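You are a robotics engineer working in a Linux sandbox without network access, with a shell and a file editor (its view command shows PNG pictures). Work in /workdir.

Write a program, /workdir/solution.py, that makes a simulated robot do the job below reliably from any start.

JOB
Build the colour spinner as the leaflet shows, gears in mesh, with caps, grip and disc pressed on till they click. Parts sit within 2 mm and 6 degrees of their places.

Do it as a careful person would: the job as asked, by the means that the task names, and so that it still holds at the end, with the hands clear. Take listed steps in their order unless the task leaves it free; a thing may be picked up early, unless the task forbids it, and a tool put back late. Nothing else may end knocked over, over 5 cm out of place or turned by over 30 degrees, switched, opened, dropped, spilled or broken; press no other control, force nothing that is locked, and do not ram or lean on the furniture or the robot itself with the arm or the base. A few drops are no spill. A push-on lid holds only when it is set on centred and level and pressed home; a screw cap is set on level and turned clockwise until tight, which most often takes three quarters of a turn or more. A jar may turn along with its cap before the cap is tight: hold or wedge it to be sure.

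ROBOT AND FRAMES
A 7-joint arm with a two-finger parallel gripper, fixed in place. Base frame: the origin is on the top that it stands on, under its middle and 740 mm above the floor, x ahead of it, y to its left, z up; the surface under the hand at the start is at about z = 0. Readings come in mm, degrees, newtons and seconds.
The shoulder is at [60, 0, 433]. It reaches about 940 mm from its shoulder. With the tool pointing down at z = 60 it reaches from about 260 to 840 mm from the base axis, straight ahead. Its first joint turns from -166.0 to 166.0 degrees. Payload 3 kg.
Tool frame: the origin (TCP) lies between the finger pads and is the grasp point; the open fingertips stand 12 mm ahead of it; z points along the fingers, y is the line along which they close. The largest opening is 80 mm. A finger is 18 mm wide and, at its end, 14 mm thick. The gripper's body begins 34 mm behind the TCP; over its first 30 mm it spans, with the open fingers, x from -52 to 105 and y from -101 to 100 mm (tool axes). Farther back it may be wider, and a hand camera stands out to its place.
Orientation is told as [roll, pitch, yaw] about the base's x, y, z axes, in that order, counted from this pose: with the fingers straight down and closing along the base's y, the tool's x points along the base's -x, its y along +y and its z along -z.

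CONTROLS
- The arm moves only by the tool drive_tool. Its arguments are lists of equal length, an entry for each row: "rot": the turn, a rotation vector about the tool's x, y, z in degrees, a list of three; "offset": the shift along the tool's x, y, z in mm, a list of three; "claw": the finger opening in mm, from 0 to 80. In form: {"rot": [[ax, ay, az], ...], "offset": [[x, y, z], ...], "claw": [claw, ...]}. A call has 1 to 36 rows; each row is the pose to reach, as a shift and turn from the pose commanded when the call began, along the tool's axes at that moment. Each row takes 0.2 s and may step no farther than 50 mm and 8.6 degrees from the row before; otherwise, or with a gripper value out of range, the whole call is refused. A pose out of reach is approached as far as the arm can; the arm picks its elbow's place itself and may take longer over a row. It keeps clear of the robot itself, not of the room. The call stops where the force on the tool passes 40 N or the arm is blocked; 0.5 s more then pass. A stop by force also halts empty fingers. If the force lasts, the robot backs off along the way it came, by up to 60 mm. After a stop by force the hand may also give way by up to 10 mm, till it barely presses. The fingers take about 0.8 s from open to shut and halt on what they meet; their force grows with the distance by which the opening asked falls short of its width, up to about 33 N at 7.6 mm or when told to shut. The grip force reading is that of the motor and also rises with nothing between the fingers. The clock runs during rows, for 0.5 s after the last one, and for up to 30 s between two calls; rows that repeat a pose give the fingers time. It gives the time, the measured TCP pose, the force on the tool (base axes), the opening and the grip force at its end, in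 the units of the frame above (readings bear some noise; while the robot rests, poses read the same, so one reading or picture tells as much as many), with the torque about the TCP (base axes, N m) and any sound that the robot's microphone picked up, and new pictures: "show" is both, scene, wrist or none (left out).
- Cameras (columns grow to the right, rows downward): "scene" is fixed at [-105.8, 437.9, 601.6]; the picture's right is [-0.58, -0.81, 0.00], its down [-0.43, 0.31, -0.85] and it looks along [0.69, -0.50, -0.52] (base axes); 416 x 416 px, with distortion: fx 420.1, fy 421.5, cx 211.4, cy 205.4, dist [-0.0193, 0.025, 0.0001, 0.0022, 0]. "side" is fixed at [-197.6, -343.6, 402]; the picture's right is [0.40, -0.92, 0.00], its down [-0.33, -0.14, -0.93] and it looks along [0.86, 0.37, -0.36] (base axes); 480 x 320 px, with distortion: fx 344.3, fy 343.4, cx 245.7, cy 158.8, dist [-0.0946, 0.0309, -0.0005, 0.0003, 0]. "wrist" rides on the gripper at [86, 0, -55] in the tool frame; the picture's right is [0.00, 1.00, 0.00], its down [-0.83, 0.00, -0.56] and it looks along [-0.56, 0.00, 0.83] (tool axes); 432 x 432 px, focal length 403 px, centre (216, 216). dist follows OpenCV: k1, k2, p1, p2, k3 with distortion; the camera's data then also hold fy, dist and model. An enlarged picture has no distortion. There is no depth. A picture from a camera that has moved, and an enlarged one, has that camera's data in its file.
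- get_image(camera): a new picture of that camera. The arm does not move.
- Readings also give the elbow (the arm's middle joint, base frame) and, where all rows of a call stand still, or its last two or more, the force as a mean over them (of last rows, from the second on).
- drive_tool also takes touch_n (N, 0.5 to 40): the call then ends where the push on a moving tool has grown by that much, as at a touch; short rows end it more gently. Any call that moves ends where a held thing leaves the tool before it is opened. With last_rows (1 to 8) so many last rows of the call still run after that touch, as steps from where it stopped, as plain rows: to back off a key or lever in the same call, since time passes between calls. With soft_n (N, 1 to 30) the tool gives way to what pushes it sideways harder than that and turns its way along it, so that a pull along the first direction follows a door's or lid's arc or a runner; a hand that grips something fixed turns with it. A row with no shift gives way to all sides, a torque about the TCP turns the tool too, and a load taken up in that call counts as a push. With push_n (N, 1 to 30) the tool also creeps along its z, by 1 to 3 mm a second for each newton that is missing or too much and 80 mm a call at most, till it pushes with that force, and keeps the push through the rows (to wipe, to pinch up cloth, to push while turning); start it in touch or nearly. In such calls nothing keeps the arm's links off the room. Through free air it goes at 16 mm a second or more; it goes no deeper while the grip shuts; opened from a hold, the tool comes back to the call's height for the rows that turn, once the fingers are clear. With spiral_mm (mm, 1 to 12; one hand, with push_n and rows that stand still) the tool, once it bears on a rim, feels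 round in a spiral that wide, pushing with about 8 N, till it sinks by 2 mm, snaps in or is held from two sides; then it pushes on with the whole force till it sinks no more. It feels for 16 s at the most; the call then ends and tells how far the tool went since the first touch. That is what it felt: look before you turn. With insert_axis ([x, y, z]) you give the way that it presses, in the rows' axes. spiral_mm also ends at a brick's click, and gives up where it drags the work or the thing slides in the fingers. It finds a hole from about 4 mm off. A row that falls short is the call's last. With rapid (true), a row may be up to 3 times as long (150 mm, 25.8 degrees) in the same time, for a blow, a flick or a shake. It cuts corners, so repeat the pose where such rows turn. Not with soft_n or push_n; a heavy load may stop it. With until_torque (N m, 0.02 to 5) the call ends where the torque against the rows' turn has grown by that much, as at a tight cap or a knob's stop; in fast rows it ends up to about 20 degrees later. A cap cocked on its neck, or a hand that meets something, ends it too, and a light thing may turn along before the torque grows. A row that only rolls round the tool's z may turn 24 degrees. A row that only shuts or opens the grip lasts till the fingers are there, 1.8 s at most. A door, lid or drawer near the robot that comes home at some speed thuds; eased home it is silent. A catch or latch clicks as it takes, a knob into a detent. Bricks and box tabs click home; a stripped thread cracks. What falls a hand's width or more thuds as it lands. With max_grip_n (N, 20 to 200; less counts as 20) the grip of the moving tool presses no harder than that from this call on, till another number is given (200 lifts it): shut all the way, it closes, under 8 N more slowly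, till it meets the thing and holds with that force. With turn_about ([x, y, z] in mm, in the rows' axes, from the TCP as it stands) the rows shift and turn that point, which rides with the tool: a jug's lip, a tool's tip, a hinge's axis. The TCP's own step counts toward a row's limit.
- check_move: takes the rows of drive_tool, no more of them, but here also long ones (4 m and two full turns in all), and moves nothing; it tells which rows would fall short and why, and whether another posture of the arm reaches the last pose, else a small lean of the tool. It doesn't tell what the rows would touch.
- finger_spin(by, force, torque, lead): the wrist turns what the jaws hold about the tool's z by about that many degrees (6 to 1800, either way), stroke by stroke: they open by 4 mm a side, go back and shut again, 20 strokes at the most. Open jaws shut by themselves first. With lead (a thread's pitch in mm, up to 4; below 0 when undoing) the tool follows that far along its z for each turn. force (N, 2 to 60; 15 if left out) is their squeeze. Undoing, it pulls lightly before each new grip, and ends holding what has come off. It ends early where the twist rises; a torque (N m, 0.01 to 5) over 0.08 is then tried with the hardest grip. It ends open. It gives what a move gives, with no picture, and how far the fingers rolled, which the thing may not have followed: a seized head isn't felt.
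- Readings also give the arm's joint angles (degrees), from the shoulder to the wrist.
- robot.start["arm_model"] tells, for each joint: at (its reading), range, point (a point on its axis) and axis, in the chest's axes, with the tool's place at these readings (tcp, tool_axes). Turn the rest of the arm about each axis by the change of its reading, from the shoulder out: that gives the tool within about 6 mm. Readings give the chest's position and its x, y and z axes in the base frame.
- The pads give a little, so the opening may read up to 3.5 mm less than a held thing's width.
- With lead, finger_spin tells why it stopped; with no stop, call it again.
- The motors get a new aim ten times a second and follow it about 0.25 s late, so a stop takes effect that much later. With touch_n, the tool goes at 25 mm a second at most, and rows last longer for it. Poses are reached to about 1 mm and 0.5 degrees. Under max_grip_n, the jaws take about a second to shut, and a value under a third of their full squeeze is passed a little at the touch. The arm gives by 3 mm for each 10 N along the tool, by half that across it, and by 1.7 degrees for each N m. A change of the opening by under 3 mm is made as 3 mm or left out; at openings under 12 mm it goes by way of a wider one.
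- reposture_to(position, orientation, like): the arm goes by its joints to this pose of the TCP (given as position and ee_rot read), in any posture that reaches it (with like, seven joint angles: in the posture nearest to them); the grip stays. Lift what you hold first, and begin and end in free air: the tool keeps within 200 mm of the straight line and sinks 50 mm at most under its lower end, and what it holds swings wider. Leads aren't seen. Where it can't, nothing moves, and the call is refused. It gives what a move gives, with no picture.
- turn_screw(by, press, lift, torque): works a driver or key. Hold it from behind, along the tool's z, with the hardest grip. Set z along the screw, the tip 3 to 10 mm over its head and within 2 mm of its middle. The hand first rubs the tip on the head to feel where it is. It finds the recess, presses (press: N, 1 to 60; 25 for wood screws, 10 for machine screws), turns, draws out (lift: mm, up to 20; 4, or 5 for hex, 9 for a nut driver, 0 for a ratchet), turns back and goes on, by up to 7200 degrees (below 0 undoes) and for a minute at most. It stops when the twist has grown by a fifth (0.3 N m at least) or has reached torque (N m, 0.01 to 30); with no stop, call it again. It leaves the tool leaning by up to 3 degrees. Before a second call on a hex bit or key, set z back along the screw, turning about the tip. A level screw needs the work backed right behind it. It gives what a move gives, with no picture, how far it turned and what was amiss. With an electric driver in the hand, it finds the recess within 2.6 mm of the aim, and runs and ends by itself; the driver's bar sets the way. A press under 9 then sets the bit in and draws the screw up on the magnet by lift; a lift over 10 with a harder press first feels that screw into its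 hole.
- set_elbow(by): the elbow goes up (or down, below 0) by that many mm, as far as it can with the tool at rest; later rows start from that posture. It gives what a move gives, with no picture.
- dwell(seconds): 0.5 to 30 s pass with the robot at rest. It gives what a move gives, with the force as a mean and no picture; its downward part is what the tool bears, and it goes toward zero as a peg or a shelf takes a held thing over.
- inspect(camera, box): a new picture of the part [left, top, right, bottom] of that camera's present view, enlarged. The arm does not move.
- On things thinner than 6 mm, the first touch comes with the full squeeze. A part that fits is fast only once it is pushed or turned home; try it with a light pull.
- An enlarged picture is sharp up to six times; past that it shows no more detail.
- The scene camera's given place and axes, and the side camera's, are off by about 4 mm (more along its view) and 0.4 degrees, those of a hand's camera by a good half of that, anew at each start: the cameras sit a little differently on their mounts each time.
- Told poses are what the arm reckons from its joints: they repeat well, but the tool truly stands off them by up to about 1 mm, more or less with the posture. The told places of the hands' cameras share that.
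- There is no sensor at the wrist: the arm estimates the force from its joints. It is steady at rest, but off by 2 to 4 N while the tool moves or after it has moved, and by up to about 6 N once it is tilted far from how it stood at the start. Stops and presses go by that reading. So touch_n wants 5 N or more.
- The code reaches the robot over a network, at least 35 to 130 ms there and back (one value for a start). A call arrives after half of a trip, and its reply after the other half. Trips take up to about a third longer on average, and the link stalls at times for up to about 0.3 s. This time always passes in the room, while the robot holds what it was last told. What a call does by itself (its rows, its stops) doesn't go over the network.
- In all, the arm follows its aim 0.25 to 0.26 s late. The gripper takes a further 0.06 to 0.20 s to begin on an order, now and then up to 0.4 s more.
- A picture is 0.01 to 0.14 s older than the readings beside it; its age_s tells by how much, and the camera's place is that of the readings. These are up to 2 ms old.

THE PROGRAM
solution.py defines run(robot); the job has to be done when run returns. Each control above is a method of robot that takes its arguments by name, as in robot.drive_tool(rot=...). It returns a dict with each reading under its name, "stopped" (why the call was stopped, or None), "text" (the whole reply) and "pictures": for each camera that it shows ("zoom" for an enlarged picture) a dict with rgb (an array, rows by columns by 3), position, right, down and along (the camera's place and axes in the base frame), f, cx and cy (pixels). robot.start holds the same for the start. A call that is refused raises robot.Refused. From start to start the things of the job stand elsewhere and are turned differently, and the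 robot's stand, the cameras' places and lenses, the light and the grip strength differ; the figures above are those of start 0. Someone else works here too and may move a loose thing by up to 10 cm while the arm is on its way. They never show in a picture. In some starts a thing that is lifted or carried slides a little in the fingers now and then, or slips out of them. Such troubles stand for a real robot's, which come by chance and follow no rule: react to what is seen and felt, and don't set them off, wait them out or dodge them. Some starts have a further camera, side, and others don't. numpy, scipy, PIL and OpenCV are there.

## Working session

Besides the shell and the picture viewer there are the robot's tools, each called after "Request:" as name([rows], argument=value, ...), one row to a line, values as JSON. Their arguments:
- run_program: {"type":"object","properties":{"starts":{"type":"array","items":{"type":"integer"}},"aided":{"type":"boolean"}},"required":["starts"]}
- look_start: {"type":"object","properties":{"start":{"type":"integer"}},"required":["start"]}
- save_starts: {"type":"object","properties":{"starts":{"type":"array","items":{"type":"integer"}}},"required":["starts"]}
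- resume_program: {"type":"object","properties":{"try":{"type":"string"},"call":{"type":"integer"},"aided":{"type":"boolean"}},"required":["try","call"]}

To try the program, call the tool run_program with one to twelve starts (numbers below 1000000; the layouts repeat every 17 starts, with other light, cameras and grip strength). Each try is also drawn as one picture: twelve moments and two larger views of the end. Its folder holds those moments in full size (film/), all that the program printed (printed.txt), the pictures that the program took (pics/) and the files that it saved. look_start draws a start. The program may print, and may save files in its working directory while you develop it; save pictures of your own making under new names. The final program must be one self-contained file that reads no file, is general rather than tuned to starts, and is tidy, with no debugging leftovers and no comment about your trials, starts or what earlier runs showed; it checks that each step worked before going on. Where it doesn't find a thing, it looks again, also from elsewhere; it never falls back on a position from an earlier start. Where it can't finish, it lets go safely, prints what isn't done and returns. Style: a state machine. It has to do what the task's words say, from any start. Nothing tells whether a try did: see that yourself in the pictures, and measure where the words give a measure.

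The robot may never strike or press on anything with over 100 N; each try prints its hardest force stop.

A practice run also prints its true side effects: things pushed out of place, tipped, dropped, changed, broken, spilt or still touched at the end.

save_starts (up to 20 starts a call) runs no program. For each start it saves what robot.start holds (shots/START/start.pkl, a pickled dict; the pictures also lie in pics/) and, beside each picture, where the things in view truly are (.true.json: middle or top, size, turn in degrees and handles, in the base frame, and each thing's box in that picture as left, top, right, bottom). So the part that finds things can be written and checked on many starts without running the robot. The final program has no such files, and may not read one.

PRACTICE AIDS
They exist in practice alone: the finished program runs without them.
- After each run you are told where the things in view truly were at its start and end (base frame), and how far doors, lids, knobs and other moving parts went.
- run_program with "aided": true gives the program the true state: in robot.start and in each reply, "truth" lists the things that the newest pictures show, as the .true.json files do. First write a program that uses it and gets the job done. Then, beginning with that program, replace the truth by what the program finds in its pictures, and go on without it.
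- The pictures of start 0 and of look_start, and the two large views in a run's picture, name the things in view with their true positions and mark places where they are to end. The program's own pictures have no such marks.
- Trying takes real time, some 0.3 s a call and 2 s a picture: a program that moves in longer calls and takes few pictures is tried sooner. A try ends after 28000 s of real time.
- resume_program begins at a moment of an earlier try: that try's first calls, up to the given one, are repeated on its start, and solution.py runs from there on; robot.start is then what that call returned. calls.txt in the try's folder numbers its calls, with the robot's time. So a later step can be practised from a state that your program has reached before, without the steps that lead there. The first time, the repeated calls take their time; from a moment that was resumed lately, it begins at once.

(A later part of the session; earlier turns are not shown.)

Request:
run_program(starts=[141,142,143,144,145,146,147,148,149,150,151,152])

```text
start 141: the program ran to its end; ended at 618 s after 489 calls; force stops 0; side effects: none; picture: runs/041_start141/film.png
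truly, at the start (base frame, mm): gear plate middle [495.0, -60.0, 46.0], turned -180.0 degrees; tall pinion middle [646.0, -142.0, 26.0], turned 55.0 degrees; short spacer middle [740.0, 115.0, 5.0], turned -105.0 degrees; medium spacer middle [270.0, 0.0, 22.0], turned -52.0 degrees; long spacer middle [695.0, 105.0, 15.0], turned 75.0 degrees; double gear middle [729.0, -10.0, 22.0], turned 157.0 degrees; double gear middle [235.0, -70.0, 22.0], turned -180.0 degrees; crank gear middle [326.0, -113.0, 25.0], turned 130.0 degrees; axle cap middle [660.0, 41.0, 19.0], turned -165.0 degrees; axle cap middle [553.0, 55.0, 19.0], turned 30.0 degrees; axle cap middle [212.0, 65.0, 19.0], turned 92.0 degrees; crank grip middle [385.0, -9.0, 20.0], turned 95.0 degrees; colour disc middle [605.0, 38.0, 18.0], turned -180.0 degrees; colour spinner leaflet middle [531.0, -337.0, 133.0], turned -172.0 degrees; orange t-shirt middle [49.0, -338.0, 32.0], its own corners (two of the hem, then the upper outer ends) [[45.0, -259.0, 1.0], [53.0, -331.0, 1.0], [-49.0, -387.0, 1.0], [126.0, -283.0, 1.0]], the middle of its top edge [27.0, -422.0, 5.0], 20% lying open; mug middle [135.0, -565.0, 48.0], turned -130.0 degrees
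truly, at the end (base frame, mm): gear plate middle [494.0, -60.0, 46.0], turned -180.0 degrees; tall pinion middle [546.0, -60.0, 48.0], turned 54.0 degrees; medium spacer middle [477.0, -60.0, 32.0], turned -10.0 degrees; long spacer middle [443.0, -60.0, 37.0], turned 147.0 degrees; double gear middle [512.0, -60.0, 42.0], turned 174.0 degrees; double gear middle [477.0, -59.0, 52.0], turned 179.0 degrees; crank gear middle [443.0, -59.0, 65.0], turned -178.0 degrees; axle cap middle [477.0, -60.0, 68.0], turned -165.0 degrees; axle cap middle [512.0, -60.0, 58.0], turned 47.0 degrees; axle cap middle [443.0, -60.0, 78.0], turned 92.0 degrees; crank grip middle [425.0, -60.0, 75.0], turned 168.0 degrees; colour disc middle [546.0, -60.0, 72.0], turned -180.0 degrees; gear project board middle [495.0, -20.0, 10.0], turned -180.0 degrees; colour spinner leaflet middle [531.0, -337.0, 133.0], turned -172.0 degrees
The colour spinner is built.

start 142: the program ran to its end; ended at 601 s after 450 calls; force stops 1, the hardest at 40 N; side effects: none; picture: runs/041_start142/film.png
truly, at the start (base frame, mm): gear plate middle [495.0, -60.0, 46.0], turned -180.0 degrees; tall pinion middle [631.0, -100.0, 38.0], turned 59.0 degrees; short spacer middle [712.0, 117.0, 5.0], turned -158.0 degrees; medium spacer middle [308.0, -17.0, 22.0], turned -64.0 degrees; long spacer middle [668.0, 74.0, 27.0], turned 113.0 degrees; double gear middle [782.0, -45.0, 22.0], turned 138.0 degrees; double gear middle [235.0, -70.0, 22.0], turned -180.0 degrees; crank gear middle [288.0, -162.0, 13.0], turned 41.0 degrees; axle cap middle [657.0, 111.0, 7.0], turned -106.0 degrees; axle cap middle [380.0, 6.0, 19.0], turned 6.0 degrees; axle cap middle [249.0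, 2.0, 19.0], turned 46.0 degrees; crank grip middle [466.0, 58.0, 20.0], turned -82.0 degrees; colour disc middle [605.0, 38.0, 18.0], turned -180.0 degrees; gear project board middle [495.0, -20.0, 10.0], turned -180.0 degrees
truly, at the end (base frame, mm): gear plate middle [495.0, -60.0, 46.0], turned 180.0 degrees; tall pinion middle [547.0, -60.0, 48.0], turned 58.0 degrees; short spacer middle [512.0, -60.0, 27.0], turned -79.0 degrees; medium spacer middle [478.0, -61.0, 32.0], turned 18.0 degrees; long spacer middle [444.0, -60.0, 37.0], turned 177.0 degrees; double gear middle [513.0, -60.0, 42.0], turned 171.0 degrees; double gear middle [478.0, -60.0, 52.0], turned -177.0 degrees; crank gear middle [443.0, -60.0, 65.0], turned -180.0 degrees; axle cap middle [478.0, -60.0, 68.0], turned -88.0 degrees; axle cap middle [513.0, -60.0, 58.0], turned 29.0 degrees; axle cap middle [444.0, -60.0, 78.0], turned 65.0 degrees; crank grip middle [425.0, -60.0, 75.0], turned -157.0 degrees; colour disc middle [547.0, -60.0, 72.0], turned -169.0 degrees; gear project board middle [495.0, -20.0, 10.0], turned -180.0 degrees; colour spinner leaflet middle [598.0, -344.0, 133.0], turned -178.0 degrees
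The colour spinner is built.

start 143: the program ran to its end; ended at 576 s after 439 calls; force stops 0; side effects: none; picture: runs/041_start143/film.png
truly, at the start (base frame, mm): gear plate middle [428.0, 272.0, 46.0], turned -135.0 degrees; tall pinion middle [605.0, 312.0, 26.0], turned -168.0 degrees; short spacer middle [523.0, 579.0, 5.0], turned 145.0 degrees; medium spacer middle [251.0, 176.0, 22.0], turned 167.0 degrees; long spacer middle [481.0, 552.0, 15.0], turned 65.0 degrees; double gear middle [608.0, 508.0, 22.0], turned 172.0 degrees; double gear middle [251.0, 81.0, 22.0], turned -135.0 degrees; crank gear middle [346.0, 115.0, 25.0], turned -19.0 degrees; axle cap middle [532.0, 443.0, 19.0], turned -70.0 degrees; axle cap middle [420.0, 135.0, 7.0], turned 84.0 degrees; axle cap middle [198.0, 132.0, 19.0], turned -150.0 degrees; crank grip middle [247.0, 245.0, 20.0], turned 174.0 degrees; colour disc middle [436.0, 419.0, 18.0], turned -135.0 degrees; gear project board middle [400.0, 301.0, 10.0], turned -135.0 degrees; colour spinner leaflet middle [692.0, 127.0, 133.0], turned -145.0 degrees
truly, at the end (base frame, mm): gear plate middle [427.0, 272.0, 46.0], turned -135.0 degrees; tall pinion middle [463.0, 308.0, 48.0], turned -173.0 degrees; medium spacer middle [415.0, 259.0, 32.0], turned -163.0 degrees; long spacer middle [391.0, 235.0, 37.0], turned 136.0 degrees; double gear middle [439.0, 284.0, 42.0], turned 169.0 degrees; double gear middle [414.0, 260.0, 52.0], turned -129.0 degrees; crank gear middle [391.0, 235.0, 65.0], turned -134.0 degrees; axle cap middle [415.0, 259.0, 68.0], turned -52.0 degrees; axle cap middle [439.0, 284.0, 58.0], turned 108.0 degrees; axle cap middle [390.0, 235.0, 78.0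], turned -126.0 degrees; crank grip middle [378.0, 222.0, 75.0], turned 56.0 degrees; colour disc middle [463.0, 308.0, 72.0], turned -135.0 degrees; gear project board middle [400.0, 301.0, 10.0], turned -135.0 degrees; colour spinner leaflet middle [692.0, 127.0, 133.0], turned -145.0 degrees
The colour spinner is built.

start 144: the program ran to its end; ended at 566 s after 447 calls; force stops 0; side effects: none; picture: runs/041_start144/film.png
truly, at the start (base frame, mm): gear plate middle [495.0, -60.0, 46.0], turned -180.0 degrees; tall pinion middle [624.0, -62.0, 38.0], turned 74.0 degrees; short spacer middle [770.0, 113.0, 5.0], turned -19.0 degrees; medium spacer middle [305.0, 7.0, 22.0], turned 81.0 degrees; long spacer middle [679.0, 108.0, 15.0], turned 14.0 degrees; double gear middle [728.0, -36.0, 22.0], turned -105.0 degrees; double gear middle [235.0, -70.0, 22.0], turned -180.0 degrees; crank gear middle [301.0, -157.0, 13.0], turned 162.0 degrees; axle cap middle [774.0, 54.0, 19.0], turned 104.0 degrees; axle cap middle [444.0, 37.0, 19.0], turned -30.0 degrees; axle cap middle [229.0, -136.0, 7.0], turned 106.0 degrees; crank grip middle [633.0, -150.0, 8.0], turned -31.0 degrees; colour disc middle [605.0, 38.0, 18.0], turned -180.0 degrees; gear project board middle [495.0, -20.0, 10.0], turned -180.0 degrees
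truly, at the end (base frame, mm): gear plate middle [495.0, -60.0, 46.0], turned 180.0 degrees; tall pinion middle [547.0, -60.0, 48.0], turned 75.0 degrees; medium spacer middle [478.0, -60.0, 32.0], turned 147.0 degrees; long spacer middle [444.0, -60.0, 37.0], turned 74.0 degrees; double gear middle [513.0, -60.0, 42.0], turned -76.0 degrees; double gear middle [478.0, -60.0, 52.0], turned -178.0 degrees; crank gear middle [444.0, -60.0, 65.0], turned 180.0 degrees; axle cap middle [444.0, -60.0, 78.0], turned 145.0 degrees; axle cap middle [513.0, -60.0, 58.0], turned -6.0 degrees; axle cap middle [478.0, -60.0, 68.0], turned 131.0 degrees; crank grip middle [426.0, -60.0, 75.0], turned 15.0 degrees; colour disc middle [547.0, -60.0, 72.0], turned -179.0 degrees; gear project board middle [495.0, -20.0, 10.0], turned -180.0 degrees; colour spinner leaflet middle [506.0, -351.0, 133.0], turned 169.0 degrees
The colour spinner is built.

start 145: the program ran to its end; ended at 575 s after 439 calls; force stops 0; side effects: none; picture: runs/041_start145/film.png
truly, at the start (base frame, mm): gear plate middle [392.0, 308.0, 46.0], turned -135.0 degrees; tall pinion middle [522.0, 369.0, 38.0], turned -77.0 degrees; short spacer middle [380.0, 526.0, 5.0], turned 40.0 degrees; medium spacer middle [207.0, 244.0, 22.0], turned -140.0 degrees; long spacer middle [532.0, 533.0, 27.0], turned 175.0 degrees; double gear middle [563.0, 458.0, 22.0], turned 77.0 degrees; double gear middle [216.0, 117.0, 22.0], turned -135.0 degrees; crank gear middle [320.0, 87.0, 13.0], turned -134.0 degrees; axle cap middle [462.0, 619.0, 7.0], turned 65.0 degrees; axle cap middle [340.0, 428.0, 19.0], turned -43.0 degrees; axle cap middle [231.0, 62.0, 19.0], turned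 159.0 degrees; crank grip middle [229.0, 307.0, 20.0], turned -69.0 degrees; colour disc middle [401.0, 455.0, 18.0], turned -135.0 degrees
truly, at the end (base frame, mm): gear plate middle [392.0, 308.0, 46.0], turned -135.0 degrees; tall pinion middle [429.0, 344.0, 48.0], turned -87.0 degrees; short spacer middle [404.0, 320.0, 27.0], turned 106.0 degrees; medium spacer middle [380.0, 295.0, 32.0], turned -81.0 degrees; long spacer middle [356.0, 271.0, 37.0], turned -114.0 degrees; double gear middle [405.0, 320.0, 42.0], turned 87.0 degrees; double gear middle [380.0, 296.0, 52.0], turned -126.0 degrees; crank gear middle [356.0, 271.0, 65.0], turned -136.0 degrees; axle cap middle [356.0, 271.0, 78.0], turned 113.0 degrees; axle cap middle [404.0, 320.0, 58.0], turned -18.0 degrees; axle cap middle [380.0, 296.0, 68.0], turned -166.0 degrees; crank grip middle [343.0, 259.0, 75.0], turned -135.0 degrees; colour disc middle [429.0, 344.0, 72.0], turned -135.0 degrees; gear project board middle [364.0, 336.0, 10.0], turned -135.0 degrees; colour spinner leaflet middle [639.0, 191.0, 133.0], turned -131.0 degrees
The colour spinner is built.

start 146: the program ran to its end; ended at 699 s after 551 calls; force stops 0; side effects: none; picture: runs/041_start146/film.png
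truly, at the start (base frame, mm): gear plate middle [495.0, -110.0, 46.0], turned -180.0 degrees; tall pinion middle [628.0, -235.0, 11.0], turned 177.0 degrees; short spacer middle [690.0, 8.0, 17.0], turned -167.0 degrees; medium spacer middle [273.0, -20.0, 22.0], turned -166.0 degrees; long spacer middle [767.0, -10.0, 27.0], turned 44.0 degrees; double gear middle [755.0, -120.0, 22.0], turned -180.0 degrees; double gear middle [235.0, -120.0, 22.0], turned -180.0 degrees; crank gear middle [253.0, -206.0, 13.0], turned -112.0 degrees; axle cap middle [702.0, -54.0, 19.0], turned 56.0 degrees; axle cap middle [653.0, -109.0, 19.0], turned -139.0 degrees; axle cap middle [244.0, 56.0, 7.0], turned 29.0 degrees; crank grip middle [489.0, 13.0, 20.0], turned 132.0 degrees; colour disc middle [605.0, -12.0, 18.0], turned -180.0 degrees; colour spinner leaflet middle [559.0, -403.0, 133.0], turned 163.0 degrees; gear project board middle [495.0, -70.0, 10.0], turned -180.0 degrees
truly, at the end (base frame, mm): gear plate middle [495.0, -110.0, 46.0], turned -180.0 degrees; tall pinion middle [547.0, -110.0, 48.0], turned 165.0 degrees; short spacer middle [512.0, -110.0, 27.0], turned -68.0 degrees; medium spacer middle [478.0, -110.0, 32.0], turned 152.0 degrees; long spacer middle [443.0, -110.0, 37.0], turned 116.0 degrees; double gear middle [512.0, -109.0, 42.0], turned -175.0 degrees; double gear middle [478.0, -110.0, 52.0], turned 136.0 degrees; crank gear middle [444.0, -110.0, 65.0], turned -178.0 degrees; axle cap middle [478.0, -110.0, 68.0], turned 74.0 degrees; axle cap middle [512.0, -110.0, 58.0], turned -114.0 degrees; axle cap middle [443.0, -110.0, 78.0], turned 47.0 degrees; crank grip middle [426.0, -110.0, 75.0], turned -156.0 degrees; colour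 disc middle [547.0, -110.0, 72.0], turned -180.0 degrees; gear project board middle [495.0, -70.0, 10.0], turned -180.0 degrees; colour spinner leaflet middle [559.0, -403.0, 133.0], turned 163.0 degrees
The colour spinner is built.

start 147: the program ran to its end; ended at 591 s after 472 calls; force stops 2, the hardest at 40 N; side effects: none; picture: runs/041_start147/film.png
truly, at the start (base frame, mm): gear plate middle [343.0, -357.0, 46.0], turned 135.0 degrees; tall pinion middle [333.0, -223.0, 38.0], turned -35.0 degrees; short spacer middle [578.0, -428.0, 17.0], turned -18.0 degrees; medium spacer middle [247.0, -214.0, 22.0], turned 6.0 degrees; long spacer middle [491.0, -467.0, 27.0], turned 51.0 degrees; double gear middle [577.0, -543.0, 22.0], turned 136.0 degrees; double gear middle [152.0, -180.0, 22.0], turned 135.0 degrees; crank gear middle [161.0, -271.0, 22.0], turned 49.0 degrees; axle cap middle [652.0, -457.0, 7.0], turned 53.0 degrees; axle cap middle [259.0, -256.0, 19.0], turned -152.0 degrees; axle cap middle [192.0, -104.0, 19.0], turned -171.0 degrees; crank grip middle [374.0, -255.0, 19.0], turned -69.0 degrees; colour disc middle [490.0, -366.0, 18.0], turned 135.0 degrees; gear project board middle [371.0, -329.0, 10.0], turned 135.0 degrees; colour spinner leaflet middle [240.0, -619.0, 133.0], turned 147.0 degrees
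truly, at the end (base frame, mm): gear plate middle [343.0, -357.0, 46.0], turned 135.0 degrees; tall pinion middle [379.0, -393.0, 48.0], turned -32.0 degrees; short spacer middle [355.0, -369.0, 27.0], turned 11.0 degrees; medium spacer middle [331.0, -344.0, 32.0], turned 48.0 degrees; long spacer middle [306.0, -320.0, 37.0], turned 122.0 degrees; double gear middle [355.0, -369.0, 42.0], turned 157.0 degrees; double gear middle [331.0, -344.0, 52.0], turned 140.0 degrees; crank gear middle [306.0, -320.0, 65.0], turned 135.0 degrees; axle cap middle [306.0, -320.0, 78.0], turned 131.0 degrees; axle cap middle [355.0, -369.0, 58.0], turned -146.0 degrees; axle cap middle [331.0, -345.0, 68.0], turned 154.0 degrees; crank grip middle [294.0, -308.0, 75.0], turned -59.0 degrees; colour disc middle [379.0, -393.0, 72.0], turned 135.0 degrees; gear project board middle [371.0, -329.0, 10.0], turned 135.0 degrees; colour spinner leaflet middle [240.0, -619.0, 133.0], turned 147.0 degrees
The colour spinner is built.

start 148: the program ran to its end; ended at 590 s after 463 calls; force stops 1, the hardest at 40 N; side effects: none; picture: runs/041_start148/film.png
truly, at the start (base frame, mm): gear plate middle [495.0, -60.0, 46.0], turned -180.0 degrees; tall pinion middle [620.0, -148.0, 26.0], turned -42.0 degrees; short spacer middle [652.0, 111.0, 5.0], turned 141.0 degrees; medium spacer middle [280.0, 23.0, 22.0], turned 12.0 degrees; long spacer middle [662.0, 50.0, 27.0], turned -66.0 degrees; double gear middle [760.0, -26.0, 22.0], turned -43.0 degrees; double gear middle [235.0, -70.0, 22.0], turned -180.0 degrees; crank gear middle [271.0, -161.0, 13.0], turned 97.0 degrees; axle cap middle [698.0, 111.0, 7.0], turned 121.0 degrees; axle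 cap middle [382.0, -77.0, 19.0], turned 69.0 degrees; axle cap middle [231.0, 74.0, 19.0], turned -151.0 degrees; crank grip middle [493.0, 45.0, 20.0], turned -79.0 degrees; colour disc middle [605.0, 38.0, 18.0], turned -180.0 degrees
truly, at the end (base frame, mm): gear plate middle [495.0, -60.0, 46.0], turned -180.0 degrees; tall pinion middle [547.0, -60.0, 48.0], turned -47.0 degrees; short spacer middle [512.0, -60.0, 27.0], turned -153.0 degrees; medium spacer middle [478.0, -60.0, 32.0], turned -41.0 degrees; long spacer middle [443.0, -60.0, 37.0], turned 6.0 degrees; double gear middle [512.0, -60.0, 42.0], turned -10.0 degrees; double gear middle [477.0, -60.0, 52.0], turned -176.0 degrees; crank gear middle [443.0, -60.0, 65.0], turned 179.0 degrees; axle cap middle [477.0, -60.0, 68.0], turned 139.0 degrees; axle cap middle [512.0, -60.0, 58.0], turned 70.0 degrees; axle cap middle [443.0, -60.0, 78.0], turned -145.0 degrees; crank grip middle [425.0, -60.0, 75.0], turned -164.0 degrees; colour disc middle [547.0, -60.0, 72.0], turned -180.0 degrees; gear project board middle [495.0, -20.0, 10.0], turned -180.0 degrees; colour spinner leaflet middle [516.0, -328.0, 133.0], turned -178.0 degrees
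The colour spinner is built.

start 149: the program ran to its end; ended at 605 s after 469 calls; force stops 0; side effects: none; picture: runs/041_start149/film.png
truly, at the start (base frame, mm): gear plate middle [495.0, -60.0, 46.0], turned 180.0 degrees; tall pinion middle [634.0, -142.0, 26.0], turned -138.0 degrees; short spacer middle [751.0, 36.0, 17.0], turned 87.0 degrees; medium spacer middle [300.0, 35.0, 22.0], turned 180.0 degrees; long spacer middle [699.0, 79.0, 27.0], turned 100.0 degrees; double gear middle [787.0, -24.0, 22.0], turned 18.0 degrees; double gear middle [235.0, -70.0, 22.0], turned 180.0 degrees; crank gear middle [333.0, -27.0, 25.0], turned -19.0 degrees; axle cap middle [715.0, 9.0, 19.0], turned -104.0 degrees; axle cap middle [368.0, -83.0, 19.0], turned -95.0 degrees; axle cap middle [230.0, 9.0, 19.0], turned -33.0 degrees; crank grip middle [364.0, -139.0, 7.0], turned -78.0 degrees; colour disc middle [605.0, 38.0, 18.0], turned 180.0 degrees; colour spinner leaflet middle [526.0, -307.0, 133.0], turned -179.0 degrees; gear project board middle [495.0, -20.0, 10.0], turned 180.0 degrees
truly, at the end (base frame, mm): gear plate middle [495.0, -60.0, 46.0], turned 180.0 degrees; tall pinion middle [546.0, -60.0, 48.0], turned -138.0 degrees; short spacer middle [512.0, -60.0, 27.0], turned 104.0 degrees; medium spacer middle [477.0, -60.0, 32.0], turned -112.0 degrees; long spacer middle [443.0, -60.0, 37.0], turned 159.0 degrees; double gear middle [512.0, -60.0, 42.0], turned 27.0 degrees; double gear middle [478.0, -60.0, 52.0], turned -177.0 degrees; crank gear middle [443.0, -60.0, 65.0], turned -179.0 degrees; axle cap middle [477.0, -60.0, 68.0], turned -86.0 degrees; axle cap middle [512.0, -60.0, 58.0],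 turned -95.0 degrees; axle cap middle [443.0, -60.0, 78.0], turned -20.0 degrees; crank grip middle [425.0, -60.0, 75.0], turned -73.0 degrees; colour disc middle [546.0, -60.0, 72.0], turned -180.0 degrees; gear project board middle [495.0, -20.0, 10.0], turned -180.0 degrees; colour spinner leaflet middle [526.0, -307.0, 133.0], turned -179.0 degrees
The colour spinner is built.

start 150: the program ran to its end; ended at 597 s after 458 calls; force stops 1, the hardest at 40 N; side effects: none; picture: runs/041_start150/film.png
truly, at the start (base frame, mm): gear plate middle [308.0, -392.0, 46.0], turned 135.0 degrees; tall pinion middle [338.0, -600.0, 11.0], turned 106.0 degrees; short spacer middle [612.0, -463.0, 5.0], turned 113.0 degrees; medium spacer middle [203.0, -237.0, 22.0], turned 55.0 degrees; long spacer middle [518.0, -388.0, 15.0], turned 101.0 degrees; double gear middle [471.0, -560.0, 22.0], turned 61.0 degrees; double gear middle [117.0, -216.0, 22.0], turned 135.0 degrees; crank gear middle [87.0, -323.0, 13.0], turned 54.0 degrees; axle cap middle [576.0, -423.0, 7.0], turned -98.0 degrees; axle cap middle [233.0, -272.0, 19.0], turned -62.0 degrees; axle cap middle [173.0, -175.0, 19.0], turned -117.0 degrees; crank grip middle [374.0, -279.0, 20.0], turned -152.0 degrees; colour disc middle [455.0, -401.0, 18.0], turned 135.0 degrees; gear project board middle [336.0, -364.0, 10.0], turned 135.0 degrees
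truly, at the end (base frame, mm): gear plate middle [307.0, -392.0, 46.0], turned 135.0 degrees; tall pinion middle [344.0, -429.0, 48.0], turned 77.0 degrees; short spacer middle [320.0, -405.0, 27.0], turned 179.0 degrees; medium spacer middle [295.0, -380.0, 32.0], turned 127.0 degrees; long spacer middle [271.0, -356.0, 37.0], turned 161.0 degrees; double gear middle [319.0, -405.0, 42.0], turned 71.0 degrees; double gear middle [295.0, -380.0, 52.0], turned 143.0 degrees; crank gear middle [271.0, -356.0, 65.0], turned 134.0 degrees; axle cap middle [271.0, -356.0, 78.0], turned -63.0 degrees; axle cap middle [320.0, -405.0, 58.0], turned -38.0 degrees; axle cap middle [295.0, -380.0, 68.0], turned -118.0 degrees; crank grip middle [259.0, -343.0, 75.0], turned 119.0 degrees; colour disc middle [344.0, -429.0, 72.0], turned 136.0 degrees; gear project board middle [336.0, -364.0, 10.0], turned 135.0 degrees; colour spinner leaflet middle [143.0, -612.0, 133.0], turned 134.0 degrees
The colour spinner is built.

start 151: the program ran to its end; ended at 523 s after 419 calls; force stops 0; side effects: none; picture: runs/041_start151/film.png
truly, at the start (base frame, mm): gear plate middle [308.0, -393.0, 46.0], turned 135.0 degrees; tall pinion middle [390.0, -487.0, 38.0], turned 170.0 degrees; short spacer middle [567.0, -401.0, 5.0], turned 110.0 degrees; medium spacer middle [175.0, -291.0, 22.0], turned 120.0 degrees; long spacer middle [614.0, -487.0, 15.0], turned 124.0 degrees; double gear middle [488.0, -554.0, 22.0], turned 56.0 degrees; double gear middle [117.0, -216.0, 22.0], turned 135.0 degrees; crank gear middle [100.0, -313.0, 13.0], turned -129.0 degrees; axle cap middle [530.0, -509.0, 19.0], turned -76.0 degrees; axle cap middle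 [334.0, -287.0, 19.0], turned 66.0 degrees; axle cap middle [180.0, -117.0, 19.0], turned -102.0 degrees; crank grip middle [181.0, -368.0, 12.0], turned -94.0 degrees; colour disc middle [455.0, -401.0, 18.0], turned 135.0 degrees; colour spinner leaflet middle [49.0, -490.0, 133.0], turned 129.0 degrees; gear project board middle [336.0, -364.0, 10.0], turned 135.0 degrees
truly, at the end (base frame, mm): gear plate middle [308.0, -392.0, 46.0], turned 135.0 degrees; tall pinion middle [344.0, -429.0, 48.0], turned 117.0 degrees; short spacer middle [320.0, -404.0, 27.0], turned 177.0 degrees; medium spacer middle [296.0, -380.0, 32.0], turned -157.0 degrees; long spacer middle [271.0, -356.0, 37.0], turned 158.0 degrees; double gear middle [320.0, -405.0, 42.0], turned 115.0 degrees; double gear middle [296.0, -380.0, 52.0], turned 141.0 degrees; crank gear middle [271.0, -356.0, 65.0], turned 135.0 degrees; axle cap middle [296.0, -380.0, 68.0], turned -51.0 degrees; axle cap middle [320.0, -405.0, 58.0], turned 107.0 degrees; axle cap middle [271.0, -356.0, 78.0], turned -132.0 degrees; crank grip middle [259.0, -343.0, 75.0], turned -2.0 degrees; colour disc middle [344.0, -429.0, 72.0], turned 135.0 degrees; gear project board middle [336.0, -364.0, 10.0], turned 135.0 degrees; colour spinner leaflet middle [49.0, -490.0, 133.0], turned 129.0 degrees
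The colour spinner is built.

start 152: the program ran to its end; ended at 814 s after 567 calls; force stops 0; side effects: none; picture: runs/041_start152/film.png
truly, at the start (base frame, mm): gear plate middle [392.0, 308.0, 46.0], turned -135.0 degrees; tall pinion middle [286.0, 365.0, 38.0], turned 141.0 degrees; short spacer middle [454.0, 532.0, 17.0], turned -118.0 degrees; medium spacer middle [319.0, 122.0, 10.0], turned -69.0 degrees; long spacer middle [499.0, 442.0, 27.0], turned 131.0 degrees; double gear middle [547.0, 515.0, 22.0], turned 50.0 degrees; double gear middle [216.0, 117.0, 22.0], turned -135.0 degrees; crank gear middle [291.0, 62.0, 13.0], turned 55.0 degrees; axle cap middle [433.0, 584.0, 7.0], turned 58.0 degrees; axle cap middle [447.0, 186.0, 7.0], turned 86.0 degrees; axle cap middle [65.0, 225.0, 7.0], turned -129.0 degrees; crank grip middle [532.0, 340.0, 8.0], turned 35.0 degrees; colour disc middle [401.0, 455.0, 18.0], turned -135.0 degrees; gear project board middle [364.0, 336.0, 10.0], turned -135.0 degrees
truly, at the end (base frame, mm): gear plate middle [392.0, 307.0, 46.0], turned -135.0 degrees; tall pinion middle [428.0, 344.0, 48.0], turned 153.0 degrees; short spacer middle [404.0, 319.0, 27.0], turned -119.0 degrees; medium spacer middle [379.0, 295.0, 32.0], turned 21.0 degrees; long spacer middle [355.0, 270.0, 37.0], turned -172.0 degrees; double gear middle [404.0, 319.0, 42.0], turned 58.0 degrees; double gear middle [380.0, 294.0, 52.0], turned -107.0 degrees; crank gear middle [355.0, 270.0, 65.0], turned -133.0 degrees; axle cap middle [379.0, 295.0, 68.0], turned 75.0 degrees; axle cap middle [404.0, 319.0, 58.0], turned 98.0 degrees; axle cap middle [355.0, 270.0, 78.0], turned -66.0 degrees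; crank grip middle [343.0, 257.0, 75.0], turned 83.0 degrees; colour disc middle [428.0, 344.0, 72.0], turned -134.0 degrees; gear project board middle [364.0, 336.0, 10.0], turned -135.0 degrees; colour spinner leaflet middle [543.0, 52.0, 133.0], turned -139.0 degrees
The colour spinner is built.
```

```bash
cd /workdir; python3 dev/an.py 41
```

```text
041_start141 #489 t618 cpu122 ffku_.......::agcD:agccDagcD::KTKF
    tall pinionA| v14 held tall pinion q0.39 moved [-0.5 -0.2 -0.1] turned [ 0.4 0.2 -0. ] 0.8s
    crank gripr| v66 held crank grip q0.65 moved [ 2.9 -0.3 -1.9] turned [0. 2.1 0.1] 0.4s
    colour discn| v76 held colour disc q0.43 moved [-1.1 -0.2 0.2] turned [-0.2 -0.1 -0. ] 0.4s
041_start144 #447 t566 cpu118 ku_....a...:::agcDagcD::KF
    tall pinionA| v20 held tall pinion q0.45 moved [-0. 0.1 -0.1] turned [ 0.2 -0.5 0. ] 0.8s
    blue gearB| v30 held blue gear q0.62 moved [-0.1 0.2 4.2] turned [-0.1 1.2 0. ] 1.4s
041_start142 #450 t601 cpu109 fku_.......:::aagccD::KTKF
    tall pinionA| v14 held tall pinion q0.49 moved [-0.3 0. 0.4] turned [ 0.4 -0.4 0. ] 0.9s
    crank gripr| v65 held crank grip q0.79 moved [0.4 0.2 0.8] turned [ 0. 4.6 -0. ] 0.3s
    crank gripr| #390 {push_n: 30.0} t532 [425.0, -59.4, 77.9] F [-1.1, -0.7, 0.6] op 14.0 heard: snap | stopped in row 8: the force on the tool passed its limit at 40
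    colour discn| v73 held colour disc q0.41 moved [-0.3 0. 0.6] turned [ 0.2 -0.1 -0. ] 0.3s
041_start152 #567 t814 cpu209 kuS_.......::agccDa:agcDagcD::KF
    axle capD| v87 held axle cap q0.68 moved [-8.8 0.1 4.9] turned [ 0.2 -23.5 0.1] 0.4s
    colour discn| v105 held colour disc q0.46 moved [-0.4 -0.2 0.2] turned [-0. 0.1 0. ] 0.4s
041_start150 #458 t597 cpu103 ku_agcDagcD.......:::agcD::KF
    tall pinionA| v13 held tall pinion q0.60 moved [ 3.4 -0.1 -0.9] turned [ 0. -2. 0.1] 1.0s
    tall pinionA| v15 held tall pinion q0.56 moved [ 0.5 -0.2 3. ] turned [-0.3 1.7 0.4] 1.0s
    colour discn| v74 held colour disc q0.43 moved [-0.3 -0.2 0.5] turned [-0.5 0. -0. ] 0.3s
    colour discn| #442 {push_n: 30.0} t585 [344.0, -430.1, 76.8] F [-0.2, -0.1, 5.5] op 51.2 heard: snap | stopped in row 6: the force on the tool passed its limit at 4
041_start143 #439 t576 cpu108 ku_...a....:::agcD::KF
    tall pinionA| v13 held tall pinion q0.48 moved [0. 0.2 0.1] turned [ 0.1 -0.2 0. ] 1.0s
    yellow gearC| v34 held yellow gear q0.64 moved [-2.8 0.2 6.5] turned [-0.7 -4.3 -0.2] 1.5s
    colour discn| v71 held colour disc q0.42 moved [-0.1 0.2 -0.1] turned [0. 0.2 0. ] 0.4s
041_start149 #469 t605 cpu128 fku_.......::agccD:agcDagcD::KF
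    tall pinionA| v15 held tall pinion q0.47 moved [-0.5 -0.1 0.3] turned [-0.4 -0.7 0. ] 1.0s
    colour discn| v77 held colour disc q0.44 moved [-0.4 -0. -0.3] turned [ 0.1 0.1 -0. ] 0.4s
041_start146 #551 t699 cpu136 fku_agagagcDagcD.agcLS_.agcLS_.agcciv_agcLS_...:::agcDagcD::KF
    tall pinionA| v16 held tall pinion q0.50 moved [-3.8 0.2 0.6] turned [-0. -1.4 0.1] 0.8s
    tall pinionA| v18 held tall pinion q0.44 none 0.9s
    tall pinionA| v20 held tall pinion q0.44 moved [-0.1 0.3 0.2] turned [ 0.3 -0.2 0. ] 0.8s
    short spacerB| #155 {} t198 [689.5, 9.2, 86.9] F [-2.2, -1.7, 0.4] op 0.0 stopped in row 3: the held thing left the tool; the commanded pose is now the measured one
    blue gearB| #199 {} t254 [653.4, -132.1, 111.9] F [-2.1, -1.1, 1.5] op 0.0 stopped in row 3: the held thing left the tool; the commanded pose is now the measured 
    yellow gearC| #276 {} t353 [407.3, -162.4, 113.5] F [-2.2, -0.5, 2.3] op 0.0 stopped in row 6: the held thing left the tool; the commanded pose is now the measured 
    colour discn| v89 held colour disc q0.47 moved [0. 0.2 0.1] turned [ 0.1 -0.2 -0. ] 0.3s
041_start145 #439 t575 cpu101 fku_aLS_.......:::agcD::KF
    tall pinionA| v16 held tall pinion q0.37 moved [-0.4 0. 0.3] turned [-0. -0.4 0. ] 0.8s
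    colour discn| v73 held colour disc q0.40 moved [-0.5 0. 0.5] turned [-0.1 -0.5 0. ] 0.3s
041_start148 #463 t590 cpu129 fku_aLS_....agcD...:::agcD::KF
    axle capC| #340 {push_n: 30.0} t443 [476.1, -58.9, 75.5] F [0.4, 1.4, 2.2] op 13.0 heard: snap | stopped in row 3: the force on the tool passed its limit at 40 N
041_start147 #472 t591 cpu110 ku_.aLS_......:agcD::agcDagcD::KF
    tall pinionA| v15 held tall pinion q0.37 moved [-0.3 -0. 0.9] turned [-0.1 -0.3 -0. ] 0.8s
    axle capB| #287 {push_n: 30.0} t360 [355.5, -368.1, 65.5] F [-1.4, -0.8, 2.0] op 13.0 heard: snap | stopped in row 4: the force on the tool passed its limit at 4
    crank gripr| #428 {push_n: 30.0} t545 [294.1, -307.2, 77.3] F [0.4, 0.0, 1.7] op 14.0 heard: snap | stopped in row 7: the force on the tool passed its limit at 40 
    colour discn| v79 held colour disc q0.43 moved [-0.7 -0. 0.5] turned [0.1 0.4 0. ] 0.3s
041_start151 #419 t522 cpu97 ku_.......::agcD:::KF
    tall pinionA| v14 held tall pinion q0.30 moved [0.1 0.2 0.5] turned [-0. 0.3 -0. ] 0.9s
    colour discn| v71 held colour disc q0.42 moved [-0.8 0.2 0.4] turned [ 0.2 -0.2 -0. ] 0.3s
```

```bash
cd /workdir; diff -r src /tmp/src_bak_041 && echo "src unchanged"; for d in runs/041_*; do echo "$(basename $d) $(grep 'level crank grip' $d/log.txt | cut -c4-62 | tr '\n' '|') snaps $(grep -c 'snap' $d/log.txt) thuds $(grep -c thud $d/log.txt)"; done; echo; grep -v set_e runs/041_start146/log.txt | sed -n '/tall pinion on axle A/,/short spacer on axle B/p' | cut -c1-170 | head -48
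```

```text
src unchanged
041_start141 v80 level crank grip q0.69 [69.5 -1.6 63.2] tilt0.2 spin80.|v81 level crank grip q0.69 [69.6  0.5 63.5] tilt0.2 spin85.| snaps 5 thuds 0
041_start142 v77 level crank grip q0.70 [69.5 -1.6 63.2] tilt0.1 spin-10|v78 level crank grip q0.71 [69.9 -0.2 63.7] tilt0.1 spin-10| snaps 5 thuds 0
041_start143 v75 level crank grip q0.69 [69.4  0.2 63.2] tilt0.2 spin1.1| snaps 5 thuds 0
041_start144 v84 level crank grip q0.67 [69.6  0.4 63.2] tilt0.1 spin100| snaps 5 thuds 0
041_start145 v77 level crank grip q0.70 [70.  -0.3 63.2] tilt0.1 spin179| snaps 5 thuds 0
041_start146 v93 level crank grip q0.67 [69.5  0.3 63.2] tilt0.1 spin108| snaps 5 thuds 0
041_start147 v83 level crank grip q0.67 [69.5 -0.3 63.2] tilt0.1 spin159| snaps 5 thuds 0
041_start148 v86 level crank grip q0.67 [69.5  0.3 63.2] tilt0.1 spin103| snaps 5 thuds 0
041_start149 v81 level crank grip q0.66 [69.5  0.8 63.2] tilt0.2 spin109| snaps 5 thuds 0
041_start150 v78 level crank grip q0.69 [69.6  0.3 63.2] tilt0.1 spin118| snaps 5 thuds 0
041_start151 v75 level crank grip q0.71 [69.7  0.1 63.2] tilt0.0 spin-44| snaps 5 thuds 0
041_start152 v109 level crank grip q0.67 [69.6  0.5 63.2] tilt0.1 spin47| snaps 5 thuds 0

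> APPROACH #63 t63 cpu21 tall pinion on axle A
   plan grasp [ 628.  -235.9   15.2] y85 p3 r-0 c206 0.8s
   v13 loose tall pinion q0.68 [-134.1  101.    15.2] tilt103.6 spin84.1  1.7s
   plan grasp [ 627.2 -235.3   15.6] y85 p6 r0 c207 0.8s
> GRASP #67 t73 cpu25 
   #69 drive {'touch_n': 8} t80 [627.9, -236.2, 15.8] F [-2.1, 0.6, 2.1] op 28.1 
> APPROACH #72 t83 cpu25 tall pinion on axle A
   plan grasp [ 627.2 -235.3   15.6] y85 p6 r0 c207 0.7s
   v14 loose tall pinion q0.69 [-134.7  101.    15.4] tilt103.8 spin84.4  1.5s
   plan grasp [ 627.9 -235.3   15.6] y85 p6 r0 c207 0.7s
> GRASP #76 t86 cpu28 
   #78 drive {'touch_n': 8} t92 [628.0, -235.5, 15.8] F [-3.3, 0.6, 2.0] op 28.1 
> APPROACH #81 t95 cpu28 tall pinion on axle A
   plan grasp [ 627.9 -235.3   15.6] y85 p6 r0 c207 0.7s
   v15 loose tall pinion q0.70 [-134.5  101.7   16.2] tilt101.9 spin85.3  1.4s
   plan grasp [ 628.1 -236.9   15.1] y86 p3 r0 c204 0.6s
> GRASP #85 t98 cpu30 
   #87 drive {'touch_n': 8} t104 [629.1, -237.2, 15.0] F [-2.5, -1.2, 1.9] op 28.1 
> CARRY #90 t107 cpu30 
   plan fitting None 0.0s
   plan setting_down [404.1   3.2  27.2] y86 p3 r-0 c214 0.2s
   v16 held tall pinion q0.50 moved [-3.8  0.2  0.6] turned [-0.  -1.4  0.1]  0.8s
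   plan fitting None 0.0s
   plan setting_down [404.   -0.4  27.9] y86 p4 r0 c205 0.2s
> SET_DOWN #94 t112 cpu32 
   #96 drive {'touch_n': 6} t116 [404.7, -0.5, 27.4] F [0.9, -0.7, 2.1] op 12.9 
> APPROACH #99 t119 cpu32 tall pinion on axle A
   plan grasp [404.1  -0.2  28.4] y86 p-22 r-0 c103 0.6s
   v17 loose tall pinion q0.66 [  87.1 -140.6   27. ] tilt102.6 spin85.2  1.6s
   plan grasp [404.6   0.8  28.5] y86 p-23 r-0 c103 0.7s
> GRASP #103 t122 cpu35 
   #105 drive {'touch_n': 8} t128 [404.9, 0.8, 28.8] F [-1.5, -0.8, 2.9] op 29.0 
> CARRY #108 t132 cpu35 
   plan fitting None 0.0s
   plan setting_down [403.9   1.6  48. ] y86 p59 r0 c41 0.1s
   v18 held tall pinion q0.44 none  0.9s
   plan fitting None 0.0s
   plan setting_down [403.9   1.6  48. ] y85 p59 r0 c37 0.1s
> SET_DOWN #113 t140 cpu36 
   #115 drive {'touch_n': 6} t144 [404.0, 1.0, 50.0] F [-0.3, -0.7, 3.1] op 12.9 stopped in row 5: touch
> APPROACH #118 t147 cpu36 tall pinion on axle A
   plan grasp [403.9   5.8  53.9] y86 p0 r0 c2 0.5s
   v19 loose tall pinion q0.65 [  90.  -117.1   12. ] tilt0.2 spin-159.7  1.6s
   plan grasp [404.2   7.2  51.8] y86 p-0 r-0 c0 0.4s
> GRASP #122 t152 cpu39 
   #124 drive {'touch_n': 8} t158 [404.4, 7.0, 51.6] F [-2.1, -1.0, 1.8] op 29.0 
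> CARRY #127 t162 cpu39 
   plan fitting [ 546.7 -108.9   61.8] y86 p0 r-0 c0 0.0s
```

View /workdir/runs/041_start146/film.png

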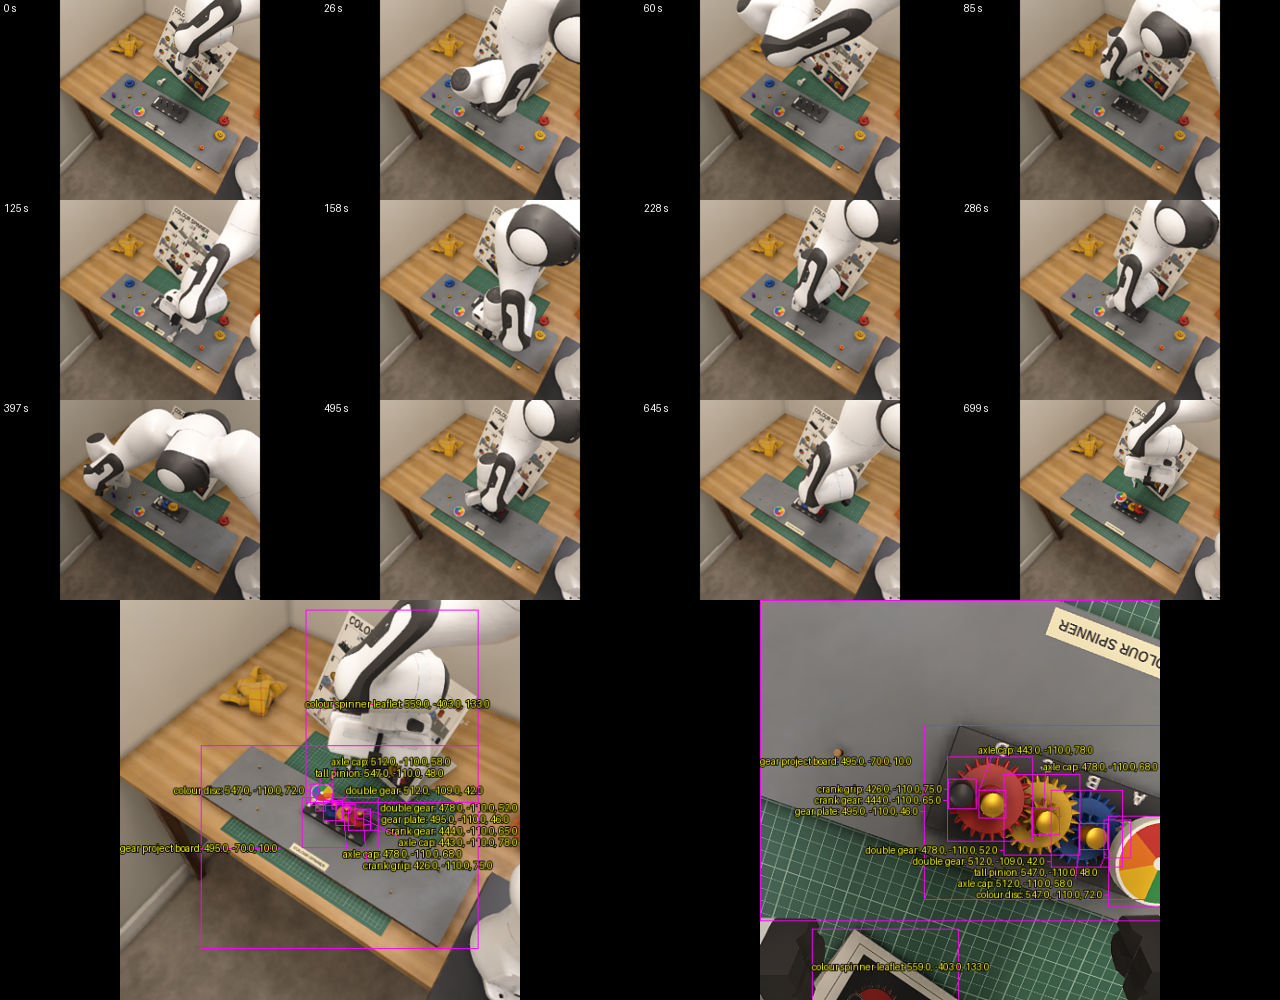

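```bash
cd /workdir && diff -r src /tmp/src_bak_041 && cat dev/build.sh && dev/build.sh final && wc solution.py && awk 'length>120' solution.py | head && python3 -m pyflakes solution.py 2>&1 | head; python3 -c "import ast;ast.parse(open('solution.py').read())"; grep -n "open(\|pickle\|truth\|imwrite\|print(" solution.py
```

```text
#!/bin/bash
cd /workdir; cat src/*.py > solution.py; [ "$1" = final ] || cat dev/tail.py >> solution.py; [ -n "$2" ] && cat $2 >> solution.py; python3 -m py_compile solution.py && rm -rf __pycache__
  2179  12609 106286 solution.py
python3.13: No module named pyflakes
2174:        print('Not done: ' + '; '.join(left) if left else 'The colour spinner is built.')
```

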